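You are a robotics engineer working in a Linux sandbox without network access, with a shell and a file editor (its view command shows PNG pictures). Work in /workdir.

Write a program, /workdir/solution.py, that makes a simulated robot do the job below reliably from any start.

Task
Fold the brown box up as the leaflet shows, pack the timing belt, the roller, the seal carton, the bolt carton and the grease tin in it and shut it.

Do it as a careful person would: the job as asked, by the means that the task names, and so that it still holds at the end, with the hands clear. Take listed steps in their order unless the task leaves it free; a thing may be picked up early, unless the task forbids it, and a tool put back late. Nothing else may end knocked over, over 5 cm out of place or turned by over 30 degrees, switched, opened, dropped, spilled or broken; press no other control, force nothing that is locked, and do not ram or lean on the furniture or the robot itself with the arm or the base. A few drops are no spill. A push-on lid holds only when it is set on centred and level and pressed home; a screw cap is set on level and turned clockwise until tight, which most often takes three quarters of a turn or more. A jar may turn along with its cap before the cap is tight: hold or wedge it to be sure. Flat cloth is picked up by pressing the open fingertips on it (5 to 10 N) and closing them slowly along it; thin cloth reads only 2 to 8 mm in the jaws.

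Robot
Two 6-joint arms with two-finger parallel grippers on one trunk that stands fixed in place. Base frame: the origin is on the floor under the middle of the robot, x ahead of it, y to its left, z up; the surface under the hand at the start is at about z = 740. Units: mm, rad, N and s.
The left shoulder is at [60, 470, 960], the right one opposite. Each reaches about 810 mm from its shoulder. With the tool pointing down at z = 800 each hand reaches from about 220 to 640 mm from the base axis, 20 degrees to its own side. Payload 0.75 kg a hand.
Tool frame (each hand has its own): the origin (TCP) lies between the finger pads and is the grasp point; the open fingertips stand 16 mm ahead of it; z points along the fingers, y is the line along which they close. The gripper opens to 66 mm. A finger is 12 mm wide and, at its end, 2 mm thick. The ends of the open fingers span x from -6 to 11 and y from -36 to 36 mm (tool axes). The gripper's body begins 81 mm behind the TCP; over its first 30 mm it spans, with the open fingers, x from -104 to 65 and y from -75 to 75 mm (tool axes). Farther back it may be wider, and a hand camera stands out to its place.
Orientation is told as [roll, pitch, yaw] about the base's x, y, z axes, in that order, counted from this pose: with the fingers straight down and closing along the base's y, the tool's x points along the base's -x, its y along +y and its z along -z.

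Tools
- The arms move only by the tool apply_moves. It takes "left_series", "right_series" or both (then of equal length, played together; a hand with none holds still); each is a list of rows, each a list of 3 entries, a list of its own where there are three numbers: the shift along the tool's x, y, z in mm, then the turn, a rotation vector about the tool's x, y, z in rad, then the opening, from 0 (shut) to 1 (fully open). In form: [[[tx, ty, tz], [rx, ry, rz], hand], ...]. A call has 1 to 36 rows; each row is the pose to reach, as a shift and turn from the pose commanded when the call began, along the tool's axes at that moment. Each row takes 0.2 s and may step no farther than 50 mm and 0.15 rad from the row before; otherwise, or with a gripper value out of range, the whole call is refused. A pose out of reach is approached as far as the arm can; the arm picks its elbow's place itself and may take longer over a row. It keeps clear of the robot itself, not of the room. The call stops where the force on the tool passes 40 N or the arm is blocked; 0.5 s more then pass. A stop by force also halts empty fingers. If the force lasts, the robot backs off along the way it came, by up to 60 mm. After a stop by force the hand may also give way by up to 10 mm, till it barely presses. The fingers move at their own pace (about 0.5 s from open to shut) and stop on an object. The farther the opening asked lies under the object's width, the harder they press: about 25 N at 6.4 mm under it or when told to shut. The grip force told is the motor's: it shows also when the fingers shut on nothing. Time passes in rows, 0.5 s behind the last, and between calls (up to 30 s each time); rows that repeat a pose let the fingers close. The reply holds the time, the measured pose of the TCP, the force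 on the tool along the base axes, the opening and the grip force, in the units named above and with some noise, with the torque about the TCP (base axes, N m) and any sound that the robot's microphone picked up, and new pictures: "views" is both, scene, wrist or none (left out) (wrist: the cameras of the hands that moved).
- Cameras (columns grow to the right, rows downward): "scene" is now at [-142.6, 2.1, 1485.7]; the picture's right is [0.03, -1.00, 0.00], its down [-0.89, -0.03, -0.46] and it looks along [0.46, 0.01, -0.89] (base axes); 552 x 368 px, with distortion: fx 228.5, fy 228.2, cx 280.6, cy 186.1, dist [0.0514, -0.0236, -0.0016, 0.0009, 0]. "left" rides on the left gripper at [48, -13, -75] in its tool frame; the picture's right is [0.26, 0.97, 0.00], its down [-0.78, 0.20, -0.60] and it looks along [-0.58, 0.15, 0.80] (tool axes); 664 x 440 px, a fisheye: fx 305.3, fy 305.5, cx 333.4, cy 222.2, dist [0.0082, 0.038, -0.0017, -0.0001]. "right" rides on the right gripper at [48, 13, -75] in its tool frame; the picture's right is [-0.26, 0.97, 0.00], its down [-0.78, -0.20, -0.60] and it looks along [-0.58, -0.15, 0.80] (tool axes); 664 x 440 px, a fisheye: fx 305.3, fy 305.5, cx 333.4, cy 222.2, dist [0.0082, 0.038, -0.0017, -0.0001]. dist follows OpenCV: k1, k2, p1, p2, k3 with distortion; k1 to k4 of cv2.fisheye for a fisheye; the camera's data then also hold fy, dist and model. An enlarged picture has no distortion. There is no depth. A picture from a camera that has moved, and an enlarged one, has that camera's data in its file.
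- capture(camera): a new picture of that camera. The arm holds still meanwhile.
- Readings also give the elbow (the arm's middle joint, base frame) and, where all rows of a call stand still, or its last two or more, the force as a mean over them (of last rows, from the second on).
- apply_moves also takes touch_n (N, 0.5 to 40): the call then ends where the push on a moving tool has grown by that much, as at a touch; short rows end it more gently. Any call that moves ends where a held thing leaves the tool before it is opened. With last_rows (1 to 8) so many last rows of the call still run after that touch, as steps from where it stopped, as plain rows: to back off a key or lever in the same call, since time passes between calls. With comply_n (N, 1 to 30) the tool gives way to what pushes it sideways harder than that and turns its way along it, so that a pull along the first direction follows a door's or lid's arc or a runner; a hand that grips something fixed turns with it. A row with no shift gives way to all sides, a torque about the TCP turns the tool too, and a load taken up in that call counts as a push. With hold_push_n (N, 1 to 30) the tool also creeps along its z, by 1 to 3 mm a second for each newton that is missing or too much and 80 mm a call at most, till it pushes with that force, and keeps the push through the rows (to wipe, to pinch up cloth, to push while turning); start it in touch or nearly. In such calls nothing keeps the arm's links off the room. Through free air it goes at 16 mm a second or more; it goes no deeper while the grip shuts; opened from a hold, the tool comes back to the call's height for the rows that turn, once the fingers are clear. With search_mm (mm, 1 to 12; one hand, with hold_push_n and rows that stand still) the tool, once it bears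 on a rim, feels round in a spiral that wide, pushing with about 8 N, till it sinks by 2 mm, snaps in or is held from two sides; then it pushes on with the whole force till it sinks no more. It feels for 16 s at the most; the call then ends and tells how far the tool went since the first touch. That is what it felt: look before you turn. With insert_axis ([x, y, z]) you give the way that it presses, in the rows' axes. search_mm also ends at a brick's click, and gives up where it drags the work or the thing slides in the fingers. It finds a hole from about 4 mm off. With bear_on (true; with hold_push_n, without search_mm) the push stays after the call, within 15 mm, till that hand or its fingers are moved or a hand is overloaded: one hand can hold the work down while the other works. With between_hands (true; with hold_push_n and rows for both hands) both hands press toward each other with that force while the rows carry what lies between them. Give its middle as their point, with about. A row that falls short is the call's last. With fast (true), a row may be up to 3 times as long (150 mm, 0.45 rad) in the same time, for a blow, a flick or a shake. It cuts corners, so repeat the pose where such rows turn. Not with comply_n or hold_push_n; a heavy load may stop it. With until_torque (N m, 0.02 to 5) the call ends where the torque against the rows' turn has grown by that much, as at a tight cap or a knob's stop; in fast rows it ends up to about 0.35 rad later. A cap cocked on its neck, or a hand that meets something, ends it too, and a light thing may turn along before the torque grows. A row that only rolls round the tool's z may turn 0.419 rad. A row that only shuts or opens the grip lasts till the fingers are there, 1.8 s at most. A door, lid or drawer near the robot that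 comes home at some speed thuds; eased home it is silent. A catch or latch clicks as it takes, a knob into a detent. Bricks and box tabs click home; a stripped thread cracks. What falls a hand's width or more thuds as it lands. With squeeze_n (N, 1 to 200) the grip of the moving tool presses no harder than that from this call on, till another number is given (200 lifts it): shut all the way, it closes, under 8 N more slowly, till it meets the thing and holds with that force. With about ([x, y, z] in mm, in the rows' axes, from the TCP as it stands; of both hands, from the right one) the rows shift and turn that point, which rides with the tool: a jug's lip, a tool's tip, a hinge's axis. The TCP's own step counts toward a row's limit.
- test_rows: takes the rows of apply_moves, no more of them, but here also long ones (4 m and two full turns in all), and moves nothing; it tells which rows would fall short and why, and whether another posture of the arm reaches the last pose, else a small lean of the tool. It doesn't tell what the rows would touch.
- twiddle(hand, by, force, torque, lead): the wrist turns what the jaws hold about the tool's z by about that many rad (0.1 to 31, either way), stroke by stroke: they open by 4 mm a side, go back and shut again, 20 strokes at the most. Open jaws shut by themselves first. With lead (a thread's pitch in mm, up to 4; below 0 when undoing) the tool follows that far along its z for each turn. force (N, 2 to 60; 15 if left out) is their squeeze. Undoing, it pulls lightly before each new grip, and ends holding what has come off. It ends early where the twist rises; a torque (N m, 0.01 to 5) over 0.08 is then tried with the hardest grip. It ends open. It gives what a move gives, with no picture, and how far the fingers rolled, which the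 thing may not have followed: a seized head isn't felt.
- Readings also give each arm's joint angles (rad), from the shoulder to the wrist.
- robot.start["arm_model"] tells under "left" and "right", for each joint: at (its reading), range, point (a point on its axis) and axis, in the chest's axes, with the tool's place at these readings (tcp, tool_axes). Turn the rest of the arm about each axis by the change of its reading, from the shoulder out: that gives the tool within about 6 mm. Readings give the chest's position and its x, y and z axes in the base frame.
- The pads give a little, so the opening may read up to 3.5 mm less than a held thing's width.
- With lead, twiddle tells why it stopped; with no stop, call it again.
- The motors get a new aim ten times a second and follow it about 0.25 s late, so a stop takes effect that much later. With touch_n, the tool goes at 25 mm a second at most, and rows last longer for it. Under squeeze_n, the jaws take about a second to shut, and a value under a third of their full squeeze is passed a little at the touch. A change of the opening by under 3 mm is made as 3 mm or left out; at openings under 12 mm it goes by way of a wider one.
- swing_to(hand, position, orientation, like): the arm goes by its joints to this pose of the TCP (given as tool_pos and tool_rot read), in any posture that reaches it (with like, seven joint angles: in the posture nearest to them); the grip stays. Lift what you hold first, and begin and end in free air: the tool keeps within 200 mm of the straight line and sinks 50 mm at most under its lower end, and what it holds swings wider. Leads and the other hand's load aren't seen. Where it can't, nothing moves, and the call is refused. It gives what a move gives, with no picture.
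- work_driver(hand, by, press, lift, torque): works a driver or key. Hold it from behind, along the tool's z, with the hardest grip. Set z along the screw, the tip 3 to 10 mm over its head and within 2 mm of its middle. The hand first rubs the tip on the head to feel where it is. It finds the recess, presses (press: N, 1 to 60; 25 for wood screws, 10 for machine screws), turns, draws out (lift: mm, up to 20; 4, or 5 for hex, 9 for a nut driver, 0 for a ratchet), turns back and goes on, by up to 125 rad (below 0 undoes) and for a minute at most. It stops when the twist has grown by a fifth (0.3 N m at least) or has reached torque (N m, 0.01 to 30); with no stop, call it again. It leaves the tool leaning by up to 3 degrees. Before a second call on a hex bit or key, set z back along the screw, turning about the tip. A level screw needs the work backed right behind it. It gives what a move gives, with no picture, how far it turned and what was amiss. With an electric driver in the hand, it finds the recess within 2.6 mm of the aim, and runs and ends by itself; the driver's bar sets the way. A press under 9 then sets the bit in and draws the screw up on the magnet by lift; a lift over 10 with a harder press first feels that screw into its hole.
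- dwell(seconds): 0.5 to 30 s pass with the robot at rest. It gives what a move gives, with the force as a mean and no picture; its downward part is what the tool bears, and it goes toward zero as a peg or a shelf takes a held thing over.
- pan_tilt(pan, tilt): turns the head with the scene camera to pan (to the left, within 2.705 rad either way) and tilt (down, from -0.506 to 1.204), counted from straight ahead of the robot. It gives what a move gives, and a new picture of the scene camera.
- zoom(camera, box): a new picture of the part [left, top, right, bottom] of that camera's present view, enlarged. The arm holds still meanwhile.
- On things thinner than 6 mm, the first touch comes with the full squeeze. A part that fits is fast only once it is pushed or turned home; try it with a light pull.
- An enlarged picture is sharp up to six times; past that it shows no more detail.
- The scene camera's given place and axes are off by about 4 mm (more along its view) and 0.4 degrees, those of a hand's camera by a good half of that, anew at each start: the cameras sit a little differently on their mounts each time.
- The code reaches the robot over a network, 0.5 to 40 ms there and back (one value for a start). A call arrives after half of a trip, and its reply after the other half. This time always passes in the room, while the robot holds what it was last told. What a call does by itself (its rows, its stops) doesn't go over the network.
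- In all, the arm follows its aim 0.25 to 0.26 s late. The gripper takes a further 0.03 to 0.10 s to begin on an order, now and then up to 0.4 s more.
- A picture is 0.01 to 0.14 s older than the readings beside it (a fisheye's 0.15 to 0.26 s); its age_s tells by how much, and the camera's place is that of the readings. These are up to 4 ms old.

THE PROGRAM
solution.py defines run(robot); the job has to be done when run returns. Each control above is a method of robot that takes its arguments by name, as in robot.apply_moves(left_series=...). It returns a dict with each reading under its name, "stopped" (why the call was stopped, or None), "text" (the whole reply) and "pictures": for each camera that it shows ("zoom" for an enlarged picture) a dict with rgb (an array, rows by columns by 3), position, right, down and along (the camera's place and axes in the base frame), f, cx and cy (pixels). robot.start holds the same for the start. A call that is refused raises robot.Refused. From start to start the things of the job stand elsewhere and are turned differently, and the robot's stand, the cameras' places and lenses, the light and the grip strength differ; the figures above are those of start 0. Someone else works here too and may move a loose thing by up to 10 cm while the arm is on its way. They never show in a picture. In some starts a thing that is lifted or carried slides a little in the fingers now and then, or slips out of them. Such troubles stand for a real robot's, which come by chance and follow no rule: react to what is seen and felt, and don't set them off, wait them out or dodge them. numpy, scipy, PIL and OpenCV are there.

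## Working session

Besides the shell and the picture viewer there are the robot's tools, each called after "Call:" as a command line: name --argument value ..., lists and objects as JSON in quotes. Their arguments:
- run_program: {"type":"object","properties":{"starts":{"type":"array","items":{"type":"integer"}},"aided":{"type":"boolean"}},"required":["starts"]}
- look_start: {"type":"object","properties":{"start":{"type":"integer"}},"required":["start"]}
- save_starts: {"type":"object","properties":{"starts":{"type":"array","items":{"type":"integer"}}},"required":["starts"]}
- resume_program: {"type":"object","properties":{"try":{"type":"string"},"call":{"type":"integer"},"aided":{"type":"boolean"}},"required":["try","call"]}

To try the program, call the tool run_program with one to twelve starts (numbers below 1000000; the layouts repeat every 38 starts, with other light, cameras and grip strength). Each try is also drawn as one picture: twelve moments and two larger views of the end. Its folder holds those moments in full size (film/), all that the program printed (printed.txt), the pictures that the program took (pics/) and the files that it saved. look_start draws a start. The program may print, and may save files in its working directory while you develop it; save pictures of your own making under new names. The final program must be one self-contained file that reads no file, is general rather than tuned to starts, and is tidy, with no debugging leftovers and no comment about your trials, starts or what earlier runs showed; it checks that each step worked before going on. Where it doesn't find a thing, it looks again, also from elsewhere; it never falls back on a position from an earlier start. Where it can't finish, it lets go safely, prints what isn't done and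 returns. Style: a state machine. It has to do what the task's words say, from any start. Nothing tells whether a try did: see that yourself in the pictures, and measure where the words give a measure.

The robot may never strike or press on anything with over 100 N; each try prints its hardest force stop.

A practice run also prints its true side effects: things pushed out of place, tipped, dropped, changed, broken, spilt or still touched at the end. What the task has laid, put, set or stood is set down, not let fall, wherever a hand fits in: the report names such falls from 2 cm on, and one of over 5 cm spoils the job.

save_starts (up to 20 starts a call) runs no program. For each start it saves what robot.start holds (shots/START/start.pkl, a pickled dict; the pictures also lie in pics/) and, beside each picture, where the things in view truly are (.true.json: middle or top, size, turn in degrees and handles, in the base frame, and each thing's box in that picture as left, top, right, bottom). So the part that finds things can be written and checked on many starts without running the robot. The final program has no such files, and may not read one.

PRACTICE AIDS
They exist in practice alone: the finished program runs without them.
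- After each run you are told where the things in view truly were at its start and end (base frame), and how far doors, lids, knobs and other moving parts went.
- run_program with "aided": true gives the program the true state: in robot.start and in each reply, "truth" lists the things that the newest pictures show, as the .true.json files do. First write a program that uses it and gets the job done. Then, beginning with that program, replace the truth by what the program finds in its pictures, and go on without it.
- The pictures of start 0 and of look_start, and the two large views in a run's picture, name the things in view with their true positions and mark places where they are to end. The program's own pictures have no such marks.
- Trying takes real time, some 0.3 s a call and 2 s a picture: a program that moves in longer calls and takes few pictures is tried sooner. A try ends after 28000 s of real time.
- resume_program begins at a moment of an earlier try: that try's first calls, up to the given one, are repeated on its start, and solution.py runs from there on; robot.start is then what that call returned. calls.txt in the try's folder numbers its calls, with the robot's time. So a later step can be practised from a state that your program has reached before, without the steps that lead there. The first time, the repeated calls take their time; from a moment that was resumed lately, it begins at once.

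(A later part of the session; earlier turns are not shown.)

```bash
cd /workdir && cut -c1-190 runs/160_start126/printed.txt | grep -v "^  look\|anchor" | head -70
```

```text
restored /workdir/runs/157_start126/st_1492.2_278.pkl 1492.2
  spot sK timing belt [ 575.5 -406.   740. ] [ 1.5  1.  -0.7]
  plan[779] ('timing belt', 1.0, 'right', (90, 0), array([ 300., -450.,  740.]))
hide timing belt [ 300. -450.  740.] 1.0
  spot rK timing belt [ 580.8 -404.3  740. ] [ 6.8  2.7 -1.5]
  spot sK roller [ 317.7 -395.2  740. ] [  1.7   1.8 -10. ]
  plan[796] ('roller', 0, None, None, None)
  plan[796] ('roller', 0, None, None, None)
  plan[796] ('roller', np.float64(0.04), 'right', (180, -40), array([ 770. , -439.5,  740. ]))
  plan[796] ('roller', np.float64(0.19), 'right', (180, -40), array([ 760. , -439.2,  740. ]))
hide roller [ 760.  -439.2  740. ] 0.18568679510475988
  spot rK roller MISSING ([316.0, -397.0, 753.0], 0)
hide failed the roller is not where it was
  spot sK seal carton [326.  458.8 740. ] [3.  0.8 0.2]
  plan[801] ('seal carton', 1.0, 'left', (90, 0), array([300., 560., 740.]))
hide seal carton [300. 560. 740.] 1.0
  spot lK seal carton [326.1 459.8 740. ] [3.1 1.8 0.6]
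  spot sK bolt carton [753.2 354.9 740. ] [ 4.2  0.9 -0.7]
  plan[818] ('bolt carton', 0, None, None, None)
  plan[818] ('bolt carton', 0, None, None, None)
  plan[818] ('bolt carton', 0, None, None, None)
  plan[818] ('bolt carton', 0, None, None, None)
  plan[818] ('bolt carton', 0, None, None, None)
  plan[818] ('bolt carton', 0, None, None, None)
  plan[818] ('bolt carton', 0, None, None, None)
  plan[818] ('bolt carton', 0, None, None, None)
  plan[818] ('bolt carton', 0, None, None, None)
  plan[818] ('bolt carton', 0, None, None, None)
  plan[818] ('bolt carton', 0, None, None, None)
  plan[818] ('bolt carton', 0, None, None, None)
hide bolt carton [676.8 532.  740. ] 0
  spot sK grease tin [674.1 402.3 740. ] [ 3.1  0.3 12. ]
  plan[819] ('grease tin', 0.85, 'left', (90, -30), array([290., 420., 740.]))
hide grease tin [290. 420. 740.] 0.85
  spot lK grease tin [673.9 403.6 740. ] [ 2.9  1.6 12. ]
== pack the timing belt @call 835 t=1596
  spot sK timing belt MISSING ([298.0, -453.0, 769.0], 18)
  spot sK timing belt STANCE0/18 [ 311.5 -445.6  740. ] [ 13.5   7.4 -11.4]
  plan[838] ('timing belt', 1.0, 'right', (90, 0), array([329.4, -10.2, 743. ]))
  spot rK timing belt STANCE0/18 [ 298.6 -443.6  740. ] [0.6 9.4 6. ]
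Failed to pack the timing belt: the timing belt is not where it was.
== pack the timing belt @call 843 t=1608
  spot sK timing belt STANCE0/18 [ 310.4 -446.9  740. ] [ 12.4   6.1 -10.3]
  plan[845] ('timing belt', 1.0, 'right', (90, 0), array([329.4, -10.2, 743. ]))
  spot rK timing belt STANCE0/18 [ 299.5 -443.9  740. ] [1.5 9.1 5.9]
   NOTE[851] stopped in row 2 (right hand): the force on the tool passed its limit at 62 N descend:556 pick:1784 carry:1809
Failed to pack the timing belt: a move was stopped: stopped in row 2 (right hand): the force on the tool passed its limit at 62 N (the readings are from after the stop); the commanded pose i
== pack the timing belt @call 855 t=1626
  spot sK timing belt STANCE0/90 [ 307.9 -450.4  740. ] [ 8.9  1.6 -4.1]
  plan[857] ('timing belt', 1.0, 'right', (270, 0), array([329.4, -10.2, 743. ]))
  spot rK timing belt STANCE1/90 [ 302.  -451.3  740. ] [ 3.   0.7 -1.5]
  tug[865] [ 302.  -451.3  740. ]
Failed to pack the timing belt: the timing belt had tipped over.
== pack the timing belt @call 868 t=1649
  spot sK timing belt STANCE0/44 [ 323.2 -451.   740. ] [ 9.2 -2.  -2.1]
  plan[870] ('timing belt', 1.0, 'right', (90, 0), array([329.4, -10.2, 743. ]))
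  spot rK timing belt STANCE0/44 [ 321.1 -446.4  740. ] [7.1 2.6 0.7]
   NOTE[876] stopped in row 2 (right hand): the force on the tool passed its limit at 47 N descend:556 pick:1784 carry:1809
Failed to pack the timing belt: a move was stopped: stopped in row 2 (right hand): the force on the tool passed its limit at 47 N (the readings are from after the stop); the commanded pose i
== pack the timing belt @call 880 t=1666
  spot sK timing belt STANCE0/44 [ 323.  -450.5  740. ] [ 9.  -1.5 -2.1]
  plan[882] ('timing belt', 1.0, 'right', (90, 0), array([329.4, -10.2, 743. ]))
  spot rK timing belt STANCE0/44 [ 321.1 -447.7  740. ] [7.1 1.3 0.4]
   NOTE[888] stopped in row 2 (right hand): the force on the tool passed its limit at 46 N descend:556 pick:1784 carry:1809
Failed to pack the timing belt: a move was stopped: stopped in row 2 (right hand): the force on the tool passed its limit at 46 N (the readings are from after the stop); the commanded pose i
== pack the timing belt @call 892 t=1684
  spot sK timing belt STANCE0/44 [ 323.2 -450.5  740. ] [ 9.2 -1.5 -2.1]
  plan[894] ('timing belt', 1.0, 'right', (270, 0), array([329.4, -10.2, 743. ]))
  spot rK timing belt STANCE1/44 [ 311.2 -453.3  740. ] [-2.8 -4.3 -2.1]
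  tug[902] [ 311.2 -453.3  740. ]
```

View /workdir/runs/160_start126/film.png

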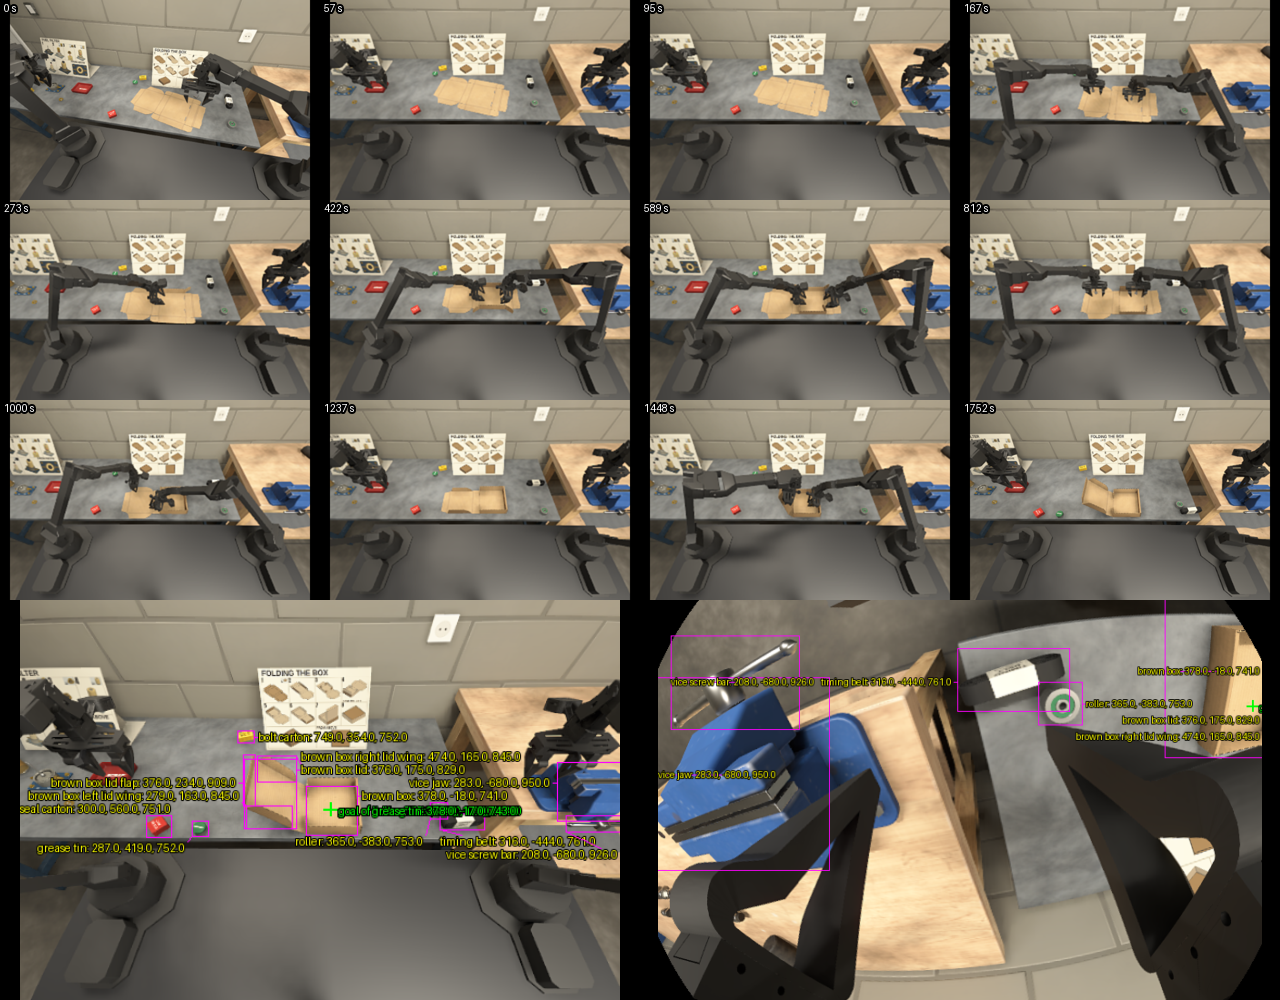

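```bash
cd /workdir && cat dev/build.sh && awk 'length>124 {print FILENAME": "FNR": "length}' src/*.py && wc -l src/*.py
```

```text
cd /workdir; for f in src/p*.py; do python3 -c "import sys; print(open(sys.argv[1]).read().rstrip()+'\n\n')" $f; done | python3 -c "import sys; print(sys.stdin.read().rstrip())" > solution.py
if [ "$1" != final ]; then cat dev/dbg.py >> solution.py; [ -n "$1" ] && echo "$1" >> solution.py; fi
python3 -c "import runpy; runpy.run_path('solution.py')"
src/p5_skills.py: 320: 125
src/p5_skills.py: 575: 125
   302 src/p1_model.py
   325 src/p2_arms.py
   376 src/p3_vision.py
   164 src/p4_bench.py
   739 src/p5_skills.py
   298 src/p6_job.py
  2204 total
```

```bash
cd /workdir && cat src/p1_model.py src/p2_arms.py
```

```text
"""Fold a die-cut box with two arms, pack five parts into it and shut it.

Lengths are in mm and forces in N; hinge angles and leans are in degrees, joint angles and yaws in rad.
The box frame has its origin on the table under the middle of the box floor, with Y toward the lid.
"Far" and "near" are the box's +X and -X sides.
"""
from collections import Counter, namedtuple
from functools import partial
from itertools import product

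import cv2
import numpy as np
from scipy.ndimage import gaussian_filter1d
from scipy.spatial.transform import Rotation

TABLE = 740.0
ZERO = np.zeros(3)
EX, EY, UP = np.eye(3)


class Trouble(Exception):
    """A step did not work; the state machine clears the hands and tries it again."""


# ------------------------------------------------------------------------------------------- geometry

def unit(v):
    return np.asarray(v, float) / np.linalg.norm(v)


def rotation(vector):
    return cv2.Rodrigues(np.array(vector, float))[0]


def rotation_vector(matrix):
    return cv2.Rodrigues(np.array(matrix, float))[0].ravel()


def roll(a):
    c, s = np.cos(a), np.sin(a)
    return np.array([[1, 0, 0], [0, c, -s], [0, s, c]])


def pitch(a):
    c, s = np.cos(a), np.sin(a)
    return np.array([[c, 0, s], [0, 1, 0], [-s, 0, c]])


def yaw(a):
    c, s = np.cos(a), np.sin(a)
    return np.array([[c, -s, 0], [s, c, 0], [0, 0, 1]])


def heading(degrees):
    return np.array([np.cos(np.radians(degrees)), np.sin(np.radians(degrees))])


def tool_axes(closing, lean=ZERO):
    """Axes of a hand that points down and closes along `closing`, its wrist tilted by the vector `lean`."""
    y = unit(closing)
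    return rotation(np.cross(UP, np.radians(lean))) @ np.column_stack([np.cross(y, -UP), y, -UP])


def grid(low, high, step):
    """Points on the table, x by y."""
    x, y = np.meshgrid(np.arange(low[0], high[0], step), np.arange(low[1], high[1], step), indexing='ij')
    return np.dstack([x, y, np.full(x.shape, TABLE)])


def hull(points):
    """The corners of the convex hull of plane points, counter-clockwise, as indices."""
    return cv2.convexHull(np.asarray(points, np.float32), returnPoints=False).ravel()


def outward(polygon):
    side = np.roll(polygon, -1, 0) - polygon
    return np.c_[side[:, 1], -side[:, 0]] / np.maximum(np.linalg.norm(side, axis=1), 1e-9)[:, None]


def outside(polygon, points):
    """How far points lie beyond the sides of a convex polygon (negative inside)."""
    normals = outward(polygon)
    return (points @ normals.T - (normals * polygon).sum(1)).max(-1)


def gap(a, b):
    """The distance between two convex polygons (negative if they overlap)."""
    return max((q @ outward(p).T - (outward(p) * p).sum(1)).min(0).max() for p, q in ((a, b), (b, a)))


Solid = namedtuple('Solid', 'centre axes half')


def block(low, high, axes=np.eye(3), origin=ZERO):
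    low, high = np.array(low, float), np.array(high, float)
    return Solid(origin + axes @ (low + high) / 2, axes, (high - low) / 2)


def estimate(residuals, spread, tolerance, start):
    """Parameters that bring the residuals toward zero, outliers aside; `spread` is how large each may be."""
    x = np.array(start, float)
    for _ in range(3):
        now = residuals(x)
        slope = np.column_stack([(residuals(x + step / 1000) - now) * 1000 for step in np.diag(spread)])
        weighted = slope.T * 0.2 / (tolerance ** 2 + now ** 2)
        x -= spread * np.linalg.solve(weighted @ slope + np.eye(len(x)), weighted @ now + x / spread)
    return x


def climb(score, start, steps):
    """The nearest peak of a score, by trial steps that are halved twice."""
    x, best = np.array(start, float), score(start)
    for size in (1, 0.5, 0.25):
        for _ in range(12):
            trials = [x + sign * size * step for step in np.diag(steps) if step.any() for sign in (1, -1)]
            scores = [score(trial) for trial in trials]
            if max(scores) <= best:
                break
            x, best = trials[np.argmax(scores)], max(scores)
    return x


class Solids:
    """A set of oriented blocks that tells its distance from spheres."""

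    def __init__(self, solids):
        self.centres, self.axes, self.halves = (np.array(v) for v in zip(*solids))

    def distance(self, spheres):
        beyond = np.abs((spheres[:, :3] - self.centres[:, None]) @ self.axes) - self.halves[:, None]
        distance = np.linalg.norm(np.maximum(beyond, 0), axis=2) + np.minimum(beyond.max(2), 0)
        return (distance - spheres[:, 3]).min()


def sphere_gap(a, b):
    return (np.linalg.norm(a[:, None, :3] - b[:, :3], axis=2) - a[:, 3:] - b[:, 3]).min()


# ------------------------------------------------------------------------------------------- the things

CARD = 3.0
WALL, WALL_TOP, INNER_WALL, LID, FLAP = 48.1, 6.7, 45.9, 173.0, 40.0
HALF_X, HALF_Y, EAR_Y, WING_X = 101.5, 91.6, 88.2, 97.0
SIDES = {'far': 1, 'near': -1}
FRONT, BACK = ('front wall', 'wall top', 'inner wall'), ('back wall', 'lid')

Panel = namedtuple('Panel', 'parent hinge axis corners')


def make_panels():
    """The blank lying flat, parents first. A positive angle lifts a panel toward its parent's inner face."""
    panels = {}

    def add(name, parent, hinge, away, outline):
        corners = np.array([(x, y, z) for z in (0, CARD) for x, y in outline], float)
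        panels[name] = Panel(parent, np.r_[hinge, CARD / 2], np.cross(away, UP), corners)

    def across(*half):
        return [(s * x, y) for x, y in half for s in (1, -1)]

    add('floor', None, (0, 0), EX, across((HALF_X, -HALF_Y), (HALF_X, HALF_Y)))
    add('front wall', 'floor', (0, -HALF_Y), -EY, across((103, -HALF_Y), (103, -139.7)))
    add('wall top', 'front wall', (0, -139.7), -EY, across((99, -139.7), (99, -146.4)))
    add('inner wall', 'wall top', (0, -146.4), -EY, across((98.7, -146.4), (95.8, -192.3)))
    add('back wall', 'floor', (0, HALF_Y), EY, across((HALF_X, HALF_Y), (HALF_X, 139.7)))
    add('lid', 'back wall', (0, 139.7), EY, across((WING_X, 139.7), (WING_X, 312.7)))
    add('flap', 'lid', (0, 312.7), EY, across((93, 312.7), (81, 352.7)))
    for end, s in SIDES.items():
        def mirrored(*outline):
            return [(s * x, y) for x, y in outline]

        add(f'{end} tab', 'inner wall', (0, -192.3), -EY,
            mirrored((38.5, -192.3), (40.5, -195.3), (71.5, -195.3), (73.5, -192.3)))
        add(f'{end} side', 'floor', (s * HALF_X, 0), s * EX,
            mirrored((HALF_X, -EAR_Y), (149.6, -EAR_Y), (149.6, EAR_Y), (HALF_X, EAR_Y)))
        add(f'{end} front ear', f'{end} side', (0, -EAR_Y), -EY,
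            mirrored((104.5, -EAR_Y), (104.5, -148.2), (137.5, -148.2), (147.6, -128.2), (147.6, -EAR_Y)))
        add(f'{end} back ear', f'{end} side', (0, EAR_Y), EY,
            mirrored((104.5, EAR_Y), (104.5, 143.2), (138, 143.2), (147.6, 123.2), (147.6, EAR_Y)))
        add(f'{end} wing', 'lid', (s * WING_X, 0), s * EX,
            mirrored((WING_X, 146), (104, 147.5), (113, 153), (122, 163), (130, 175.5), (137, 189), (137, 290.5),
                     (WING_X, 306)))
    return panels


PANELS = make_panels()


def spring_back(angle):
    """Where a crease comes to rest after it was bent this far."""
    return max(0.0, 0.65 * (angle - 15))


def spring(angle, farthest=0.0):
    """How far (rad) a crease at `angle` is strained, once it has been bent as far as `farthest`."""
    return max(0.0, np.radians(angle - max(0.0, 0.68 * (max(farthest, angle) - 15))))


class Box:
    """Where the box stands and how each crease is bent."""

    def __init__(self, x, y, turn, angles=None):
        self.place = np.array([x, y, turn], float)
        self.angles = dict(angles or dict.fromkeys(PANELS, 0.0))

    @property
    def axes(self):
        return yaw(self.place[2])

    @property
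    def origin(self):
        return np.r_[self.place[:2], TABLE]

    def at(self, *point):
        return self.origin + self.axes @ np.array(point, float)

    def local(self, point):
        return (point - self.origin) @ self.axes

    def tool(self, closing, lean=ZERO):
        return self.axes @ tool_axes(closing, lean)

    def changed(self, by=ZERO, angles=()):
        return Box(*(self.place + by), {**self.angles, **dict(angles)})

    def frames(self):
        """For each panel the turn and shift that take its flat coordinates to the base frame."""
        frames = {None: (self.axes, self.origin)}
        for name, panel in PANELS.items():
            axes, shift = frames[panel.parent]
            bend = rotation(panel.axis * np.radians(self.angles[name]))
            frames[name] = axes @ bend, shift + axes @ (panel.hinge - bend @ panel.hinge)
        del frames[None]
        return frames

    def corners(self):
        return [PANELS[name].corners @ axes.T + shift for name, (axes, shift) in self.frames().items()]

    def solids(self):
        return [block(PANELS[name].corners.min(0), PANELS[name].corners.max(0), *frame)
                for name, frame in self.frames().items()]


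# size: length, width, height; slot: its place in the box; closing: the box axis along which it is held there
Kind = namedtuple('Kind', 'size shape slot closing')
KINDS = {
    'timing belt': Kind((137, 43, 26), 'oval', (-52, 7), EX),
    'roller': Kind((50, 50, 27), 'round', (63, -29), EY),
    'seal carton': Kind((50, 50, 22), 'square', (4, 38), EY),
    'bolt carton': Kind((62, 36, 24), 'oblong', (3, -31), EX),
    'grease tin': Kind((44, 44, 24), 'round', (62, 38), EY),
}
UPRIGHT, ON_SIDE, ON_END = range(3)
STANCES = np.eye(3), roll(np.pi / 2), roll(np.pi / 2) @ yaw(np.pi / 2)


def prism(shape, length, width, bottom, top):
    if shape in ('square', 'oblong'):
        flat = np.array([(1, 1), (-1, 1), (-1, -1), (1, -1)]) * (length / 2, width / 2)
    else:
        flat = heading(np.arange(7.5, 360, 15)).T * width / 2
        flat[:, 0] += np.sign(flat[:, 0]) * (length - width) / 2
    return np.array([(x, y, z) for z in (bottom, top) for x, y in flat])


class Item:
    """A part to be packed: the middle of its underside, the yaw of its length, and how it stands."""

    def __init__(self, name, foot, turn=0.0, stance=UPRIGHT):
        self.name, self.kind = name, KINDS[name]
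        self.foot, self.turn, self.stance = np.array(foot, float), turn, stance
        self.size = np.abs(STANCES[stance] @ self.kind.size)

    @property
    def tipped(self):
        return self.stance != UPRIGHT

    def moved(self, step):
        return Item(self.name, self.foot + step, self.turn, self.stance)

    def at(self, points):
        """Where points of the item are, given as they lie when it stands upright at the origin."""
        middle = self.foot + self.size[2] / 2 * UP
        return middle + (points - self.kind.size[2] / 2 * UP) @ (yaw(self.turn) @ STANCES[self.stance]).T

    def corners(self, margin=0):
        length, width, height = self.kind.size
        return self.at(prism(self.kind.shape, length + 2 * margin, width + 2 * margin, 0, height))

    def outline(self, margin=0):
        flat = np.unique(self.corners(margin)[:, :2].round(2), axis=0)
        return flat[hull(flat)]

    def solid(self):
        length, width, height = self.size
        return block((-length / 2, -width / 2, 0), (length / 2, width / 2, height), yaw(self.turn), self.foot)

    def spheres(self):
        length, width, height = self.size
        return np.array([np.r_[self.foot + yaw(self.turn) @ (x, y, height / 2), 15]
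                         for x in np.linspace(12 - length / 2, length / 2 - 12, 2 + int(length / 60))
                         for y in (12 - width / 2, width / 2 - 12)])
# ------------------------------------------------------------------------------------------- the arms

UPPER_ARM, ELBOW_BEND, FOREARM, WRIST = np.hypot(59.55, 300), np.arctan2(59.55, 300), 300.0, 200.0
JOINT_LOW = np.array([-3.03, -1.79, 0.25, -3.0, 0.03, -3.0])
JOINT_HIGH = np.array([3.03, 1.2, 3.08, 3.0, 2.15, 3.0])
COMPLIANCE = np.array([15, 3.3, 3.8, 11, 4.5, 80]) * 1e-3     # rad per N m
LAG_UP = np.array([2, 6, 6, 2, 1, 3]) * 1e-3                  # how far a joint stays behind its aim, rising
LAG_DOWN = np.array([-2, -19, -6, -2, -6, -2]) * 1e-3         # and falling
WEIGHT = np.array([0, 7.5, 7.5, 7.5, 0, 0])                   # N at the hand under which a joint sags
FINGERS_DOWN = np.diag([-1.0, 1.0, -1.0])
OPEN = 66.0
PLATFORM_EDGE, PLATFORM_TOP = 185.0, 813.0
OWN_BODY = [block((-400, -700, 600), (PLATFORM_EDGE, 700, PLATFORM_TOP)),
            block((0, 410, 800), (120, 530, 1000)), block((0, -530, 800), (120, -410, 1000))]

HAND_SPHERES = np.array([(-2, y, -83, 21) for y in (-57, -29, 0, 29, 57)]
                        + [(x, 0, -113, 28) for x in (-10, -40, -68, -92)]
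                        + [(50, 0, -80, 24), (0, 0, -150, 38), (0, 0, -195, 42)], float)
FINGER_SPHERES = np.array([(-14, 14, -48, 15), (10, 14, -48, 15), (0, 9, -24, 14), (2, 6, -5, 9), (3, 2, 10, 6)], float)

# A pose on a straight way: a fingertip's place, the tool's axes, the opening, the force to exert, the rows to take.
Way = namedtuple('Way', 'tip axes opening push rows', defaults=(ZERO, None))
# One row: the true joint angles wanted, the lag and push allowed for, the opening, the joint angles to ask for.
Row = namedtuple('Row', 'joints lag push opening order')


def fingertip(opening, finger=0):
    """The tip of the finger on the tool's +y or -y side (1, -1), or the point between both (0)."""
    return np.array([3.4, finger * opening / 2, 16.0])


class Arm:
    """One soft arm, steered by its true pose: the joints' zero errors, friction and give are allowed for."""

    def __init__(self, body, name):
        self.body, self.name = body, name
        self.sign = 1.0 if name == 'right' else -1.0
        self.shoulder = np.array([60.0, -self.sign * 470, 960.0])
        self.offsets = np.zeros(6)
        self.load = np.zeros((0, 4))
        self.sent, self.adrift = self.reading(), True
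        self.row = Row(self.joints(), (LAG_UP + LAG_DOWN) / 2, ZERO, self.width, None)

    # ---- kinematics

    def forward(self, q):
        """The tool's place and axes, the elbow and the wrist."""
        swing = yaw(self.sign * q[0])
        elbow = self.shoulder + swing @ pitch(q[1] + ELBOW_BEND)[:, 2] * UPPER_ARM
        forearm = swing @ pitch(q[1] + q[2])
        wrist = elbow + forearm[:, 2] * FOREARM
        axes = forearm @ yaw(self.sign * q[3]) @ pitch(q[4]) @ yaw(self.sign * q[5])
        return wrist + axes[:, 2] * WRIST, axes, elbow, wrist

    def inverse(self, place, axes):
        wrist = place - axes[:, 2] * WRIST - self.shoulder
        cosine = np.clip((wrist @ wrist - UPPER_ARM ** 2 - FOREARM ** 2) / (2 * UPPER_ARM * FOREARM), -1, 1)
        bend, swing = np.arccos(cosine), np.arctan2(wrist[1], wrist[0])
        lift = (np.arctan2(np.hypot(*wrist[:2]), wrist[2])
                - np.arctan2(FOREARM * np.sin(bend), UPPER_ARM + FOREARM * cosine))
        m = (yaw(swing) @ pitch(lift + bend)).T @ axes
        return np.array([self.sign * swing, lift - ELBOW_BEND, bend + ELBOW_BEND,
                         self.sign * np.arctan2(m[1, 2], m[0, 2]), np.arccos(np.clip(m[2, 2], -1, 1)),
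                         self.sign * np.arctan2(m[2, 1], -m[2, 0])])

    def solve(self, way, finger=0):
        q = self.inverse(way.tip - way.axes @ fingertip(way.opening, finger), way.axes)
        return q if np.all((q > JOINT_LOW) & (q < JOINT_HIGH)) else None

    def jacobian(self, q):
        place, axes, elbow, wrist = self.forward(q)
        swing = yaw(self.sign * q[0])
        forearm = swing @ pitch(q[1] + q[2])
        joint_axes = np.array([self.sign * UP, swing[:, 1], swing[:, 1], self.sign * forearm[:, 2],
                               (forearm @ yaw(self.sign * q[3]))[:, 1], self.sign * axes[:, 2]])
        levers = place - np.array([self.shoulder, self.shoulder, elbow, wrist, wrist, wrist])
        return np.c_[np.cross(joint_axes, levers) / 1000, joint_axes].T

    def spheres(self, q=None, opening=None):
        """Spheres (x, y, z, radius) that cover the hand, what it carries and the arm."""
        place, axes, elbow, wrist = self.forward(self.row.joints if q is None else q)
        finger = FINGER_SPHERES + (0, (self.row.opening if opening is None else opening) / 2, 0, 0)
        hand = np.vstack([finger, finger * (1, -1, 1, 1), HAND_SPHERES, self.load])
        hand[:, :3] = hand[:, :3] @ axes.T + place
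        links = np.vstack([np.linspace(wrist, elbow, 7)[1:], np.linspace(elbow, self.shoulder, 7)[1:4]])
        return np.vstack([hand, np.c_[links, np.full(len(links), 38)]])

    # ---- readings

    @property
    def other(self):
        return self.body.left if self is self.body.right else self.body.right

    @property
    def width(self):
        return min(OPEN, self.body.last[f'{self.name}_grip_width'])

    @property
    def force(self):
        return np.array(self.body.last.get(f'{self.name}_mean force', self.body.last[f'{self.name}_ft_force']))

    @property
    def axes(self):
        return self.forward(self.row.joints)[1]

    def reading(self):
        about_x, about_y, about_z = self.body.last[f'{self.name}_tool_rot']
        return (np.array(self.body.last[f'{self.name}_tool_pos'], float),
                yaw(about_z) @ pitch(about_y) @ roll(about_x) @ FINGERS_DOWN)

    def joints(self):
        q = np.delete(self.body.last[f'{self.name}_joint angles'], 2)
        (place, axes), (rough_place, rough_axes) = self.reading(), self.forward(q)[:2]
        j = self.jacobian(q)
        error = np.r_[(place - rough_place) / 1000, rotation_vector(axes @ rough_axes.T)]
        return q + np.linalg.solve(j.T @ j + 1e-4 * np.eye(6), j.T @ error) + self.offsets

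    def tip(self, finger=0):
        place, axes = self.forward(self.joints())[:2]
        return place + axes @ fingertip(self.width, finger)

    def miss(self):
        """How far the hand is from where it is meant to be."""
        return np.linalg.norm(self.forward(self.joints())[0] - self.forward(self.row.joints)[0])

    def set_offsets(self, offsets):
        self.row = self.row._replace(joints=self.row.joints + offsets - self.offsets)
        self.offsets = offsets

    # ---- planning

    def aim(self, q, lag, wrench=np.zeros(6)):
        """The joint angles to ask for, so that the arm comes to rest at `q` while it exerts this force and torque."""
        j = self.jacobian(q)
        return q - self.offsets + lag + COMPLIANCE * (j.T @ wrench + WEIGHT * j[2])

    def line(self, ways, finger=0, step=25, turn=0.1):
        """Rows that take a fingertip straight from pose to pose."""
        q, lag, push, opening, _ = self.row
        place, axes = self.forward(q)[:2]
        tip, rows = place + axes @ fingertip(opening, finger), []
        for way in ways:
            spin = rotation_vector(axes.T @ way.axes)
            count = way.rows or int(np.ceil(max(
                1, np.linalg.norm(way.tip - tip) / step, np.linalg.norm(spin) / turn,
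                np.linalg.norm(way.push - push) / 6, abs(finger * (way.opening - opening)) / 6)))
            for u in np.arange(1, count + 1) / count:
                now = Way(tip + u * (way.tip - tip), axes @ rotation(u * spin),
                          opening + u * (way.opening - opening), push + u * (way.push - push))
                goal = self.solve(now, finger)
                if goal is None or np.abs(goal - q).max() > 1.5:
                    raise Trouble(f'a pose is out of the {self.name} hand\'s reach')
                lag, q = np.clip(lag + 4 * (goal - q), LAG_DOWN, LAG_UP), goal
                lever = now.axes @ fingertip(now.opening, finger) / 1000
                order = self.aim(q, lag, np.r_[now.push, np.cross(lever, now.push)])
                rows.append(Row(q, lag, now.push, now.opening, order))
            tip, axes, opening, push = way[:4]
        return rows

    def clearance(self, q, opening, solids):
        spheres = self.spheres(q, opening)
        return min(solids.distance(spheres), sphere_gap(spheres, self.other.spheres()))

    def ease(self, ways, solids, finger=0, room=20):
        """How far a run of poses keeps from the joints' limits and from obstacles: 1 is ample, 0 is not at all."""
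        limits, free, before = 1.0, 1.0, None
        for way in ways:
            q = self.solve(way, finger)
            if q is None or (before is not None and np.abs(q - before).max() > 2):
                return -9.0
            limits = min(limits, min(*(q - JOINT_LOW), *(JOINT_HIGH - q), q[2] - JOINT_LOW[2] - 0.15) / 0.3)
            free, before = min(free, self.clearance(q, way.opening, solids) / room), q
        return 0.9 * min(limits, free) + 0.1 * max(limits, free)

    def between(self, a, b, fine=1):
        stride = np.linalg.norm(self.forward(a)[0] - self.forward(b)[0])
        return np.linspace(a, b, 1 + int(np.ceil(fine * max(1, np.abs(b - a).sum() / 0.2, stride / 35))))[1:]

    def route(self, goal, opening, solids, margin):
        """Joint angles to pass on a free way to `goal`, found by growing a tree from each end."""
        start, random = self.row.joints, np.random.default_rng(0)
        ends = [(q, self.clearance(q, opening, solids)) for q in (start, goal)]

        def free(a, b):
            return all(self.clearance(q, opening, solids)
                       > min(margin, *(room - 2 + 20 * np.abs(q - end)[:3].sum() for end, room in ends))
                       for q in random.permutation(self.between(a, b, 2)))

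        if free(start, goal):
            return [goal]
        trees = [[start]], [[goal]]
        for n in range(500):
            spread = min(1.0, 0.15 + n / 120)
            q = start + np.clip(random.uniform(-0.3, 1.3), 0, 1) * (goal - start)
            q = q + spread * random.normal((-0.1, -0.3, 0, 0, 0, 0), (0.25, 0.2, 0.25, 0.3, 0.3, 0.4))
            q = np.clip(q, JOINT_LOW + 0.12, JOINT_HIGH - 0.05)
            if self.clearance(q, opening, solids) < margin / 2:
                continue
            joined = []
            for tree in trees:
                nearest = min(tree, key=lambda path: np.abs(path[-1] - q) @ (3, 3, 3, 1, 1, 0.5))
                branch = next((path for path in (tree[0], nearest) if free(path[-1], q)), None)
                if branch:
                    tree.append(branch + [q])
                    joined.append(tree[-1])
            if len(joined) == 2:
                return joined[0][1:] + joined[1][-2::-1]
        raise Trouble(f'no free way for the {self.name} hand')

    # ---- moving

    def move(self, *ways, finger=0, step=25, turn=0.1, **options):
        if not self.body.play({self: self.line(ways, finger, step, turn)}, **options):
            self.body.play({self: self.line(ways[-1:], finger, step, turn)}, **options)

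    def shift(self, by, opening=None, push=ZERO, rows=None, **options):
        """Move from where the hand truly is, keeping its orientation."""
        opening = self.row.opening if opening is None else opening
        self.move(Way(self.tip() + by, self.axes, opening, push, rows), **options)

    def anchor(self):
        """Rows count from the commanded pose, which is known only roughly at first and after a stop: set it outright."""
        place, axes = self.sent
        self.adrift = False
        self.body.last = self.body.robot.swing_to(
            hand=self.name, position=place.tolist(), like=list(self.body.last[f'{self.name}_joint angles']),
            orientation=Rotation.from_matrix(axes @ FINGERS_DOWN).as_euler('xyz').tolist())
        if self.body.last['stopped']:
            self.body.halted([self])

    def travel(self, way, solids, finger=0, margin=15):
        """Go to a pose through free air."""
        goal = self.solve(way, finger)
        if goal is None:
            raise Trouble(f'a pose is out of the {self.name} hand\'s reach')
        if self.adrift:
            self.anchor()
        q, rows = self.row.joints, []
        for corner in self.route(goal, self.width if len(self.load) else way.opening, solids, margin):
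            lag = np.clip(self.row.lag + 4 * (corner - q), LAG_DOWN, LAG_UP)
            rows += [Row(p, lag, ZERO, way.opening, self.aim(p, lag)) for p in [*self.between(q, corner), corner]]
            q = corner
        self.body.play({self: rows})

    def wait(self, seconds, **options):
        self.body.play({self: [self.row._replace(order=None)] * max(1, round(seconds / 0.2))}, **options)

    def descend(self, way, levels, finger=0):
        """Go down toward a pose by stages, taking up the arm's error on the way; returns the pose to ask for."""
        bias = np.zeros(3)
        for stage, level in enumerate(levels):
            self.move(way._replace(tip=way.tip + level * UP + bias), finger=finger, step=10)
            error = way.tip + level * UP - self.tip(finger)
            if stage and error[2] < -9:
                raise Trouble(f'the {self.name} hand came down on something')
            bias += 0.8 * error
        return way._replace(tip=way.tip + bias)

    def bear(self, way, force, finger=0):
        """Come down on something and push until the motors report this force; returns the push that this takes."""
        push = way.push - 0.6 * force * UP
        self.move(way._replace(push=push), way._replace(push=push, rows=3), finger=finger, step=5)
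        push = push - np.clip(force - self.force[2], 0, 0.6 * force) * UP
        self.move(way._replace(push=push), finger=finger)
        return push


class Body:
    """Both arms and the link to the robot."""

    def __init__(self, robot):
        self.robot, self.last, self.clicks = robot, robot.start, 0
        self.left, self.right = self.arms = Arm(self, 'left'), Arm(self, 'right')

    def play(self, plans, **options):
        """Run rows on one arm or both. False: card slid out of the fingers. Any other stop raises Trouble."""
        series = {arm: self.fill(arm, rows) for arm, rows in plans.items()}
        length = max(map(len, series.values()))
        for first in range(0, length, 36):
            part = {arm: (steps + steps[-1:] * length)[first:min(first + 36, length)] for arm, steps in series.items()}
            for arm, steps in part.items():
                start, axes = arm.sent
                options[f'{arm.name}_series'] = [
                    [(axes.T @ (place - start)).tolist(), rotation_vector(axes.T @ turned).tolist(),
                     float(np.clip(row.opening / OPEN, 0, 1))] for (place, turned), row in steps]
            self.last = self.robot.apply_moves(**options)
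            short = 'out of reach' in self.last['text']
            for arm, steps in part.items():
                arm.sent, arm.row = steps[-1]
                arm.adrift |= short
            self.clicks += sum(line.count('click') for line in self.last['text'].split('\n') if 'heard' in line)
            if self.last['stopped'] or short and any(arm.miss() > 8 for arm in part):
                return self.halted(series)
        return True

    @staticmethod
    def fill(arm, rows):
        """The tool poses to ask for, with more of them wherever a row would be too long."""
        (place, axes), steps = arm.sent, []
        for row in rows:
            goal, goal_axes = (place, axes) if row.order is None else arm.forward(row.order)[:2]
            spin = rotation_vector(axes.T @ goal_axes)
            count = 1 + int(max(np.linalg.norm(goal - place) / 48, np.linalg.norm(spin) / 0.145))
            steps += [((place + u * (goal - place), axes @ rotation(u * spin)), row)
                      for u in np.arange(1, count + 1) / count]
            place, axes = goal, goal_axes
        return steps

    def halted(self, moving):
        """After a stop the robot counts from where the hands are, so a hand that was pressing is told again."""
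        stopped, slipped = self.last['stopped'], 'held thing' in self.last['text']
        pressing = {arm: [arm.row._replace(order=arm.inverse(*arm.sent))] * 2 for arm in self.arms if arm not in moving}
        for arm in self.arms if stopped else moving:
            arm.sent, arm.adrift = arm.reading(), True
            if arm in moving or not slipped:
                arm.row = arm.row._replace(joints=arm.joints(), push=ZERO)
        if not slipped:
            raise Trouble(f'a move was stopped: {stopped or "out of reach"}')
        if pressing and not self.play(pressing):
            self.play(pressing)
        if any(len(arm.load) for arm in moving):
            raise Trouble('a part slipped out of the fingers')
        return False
```

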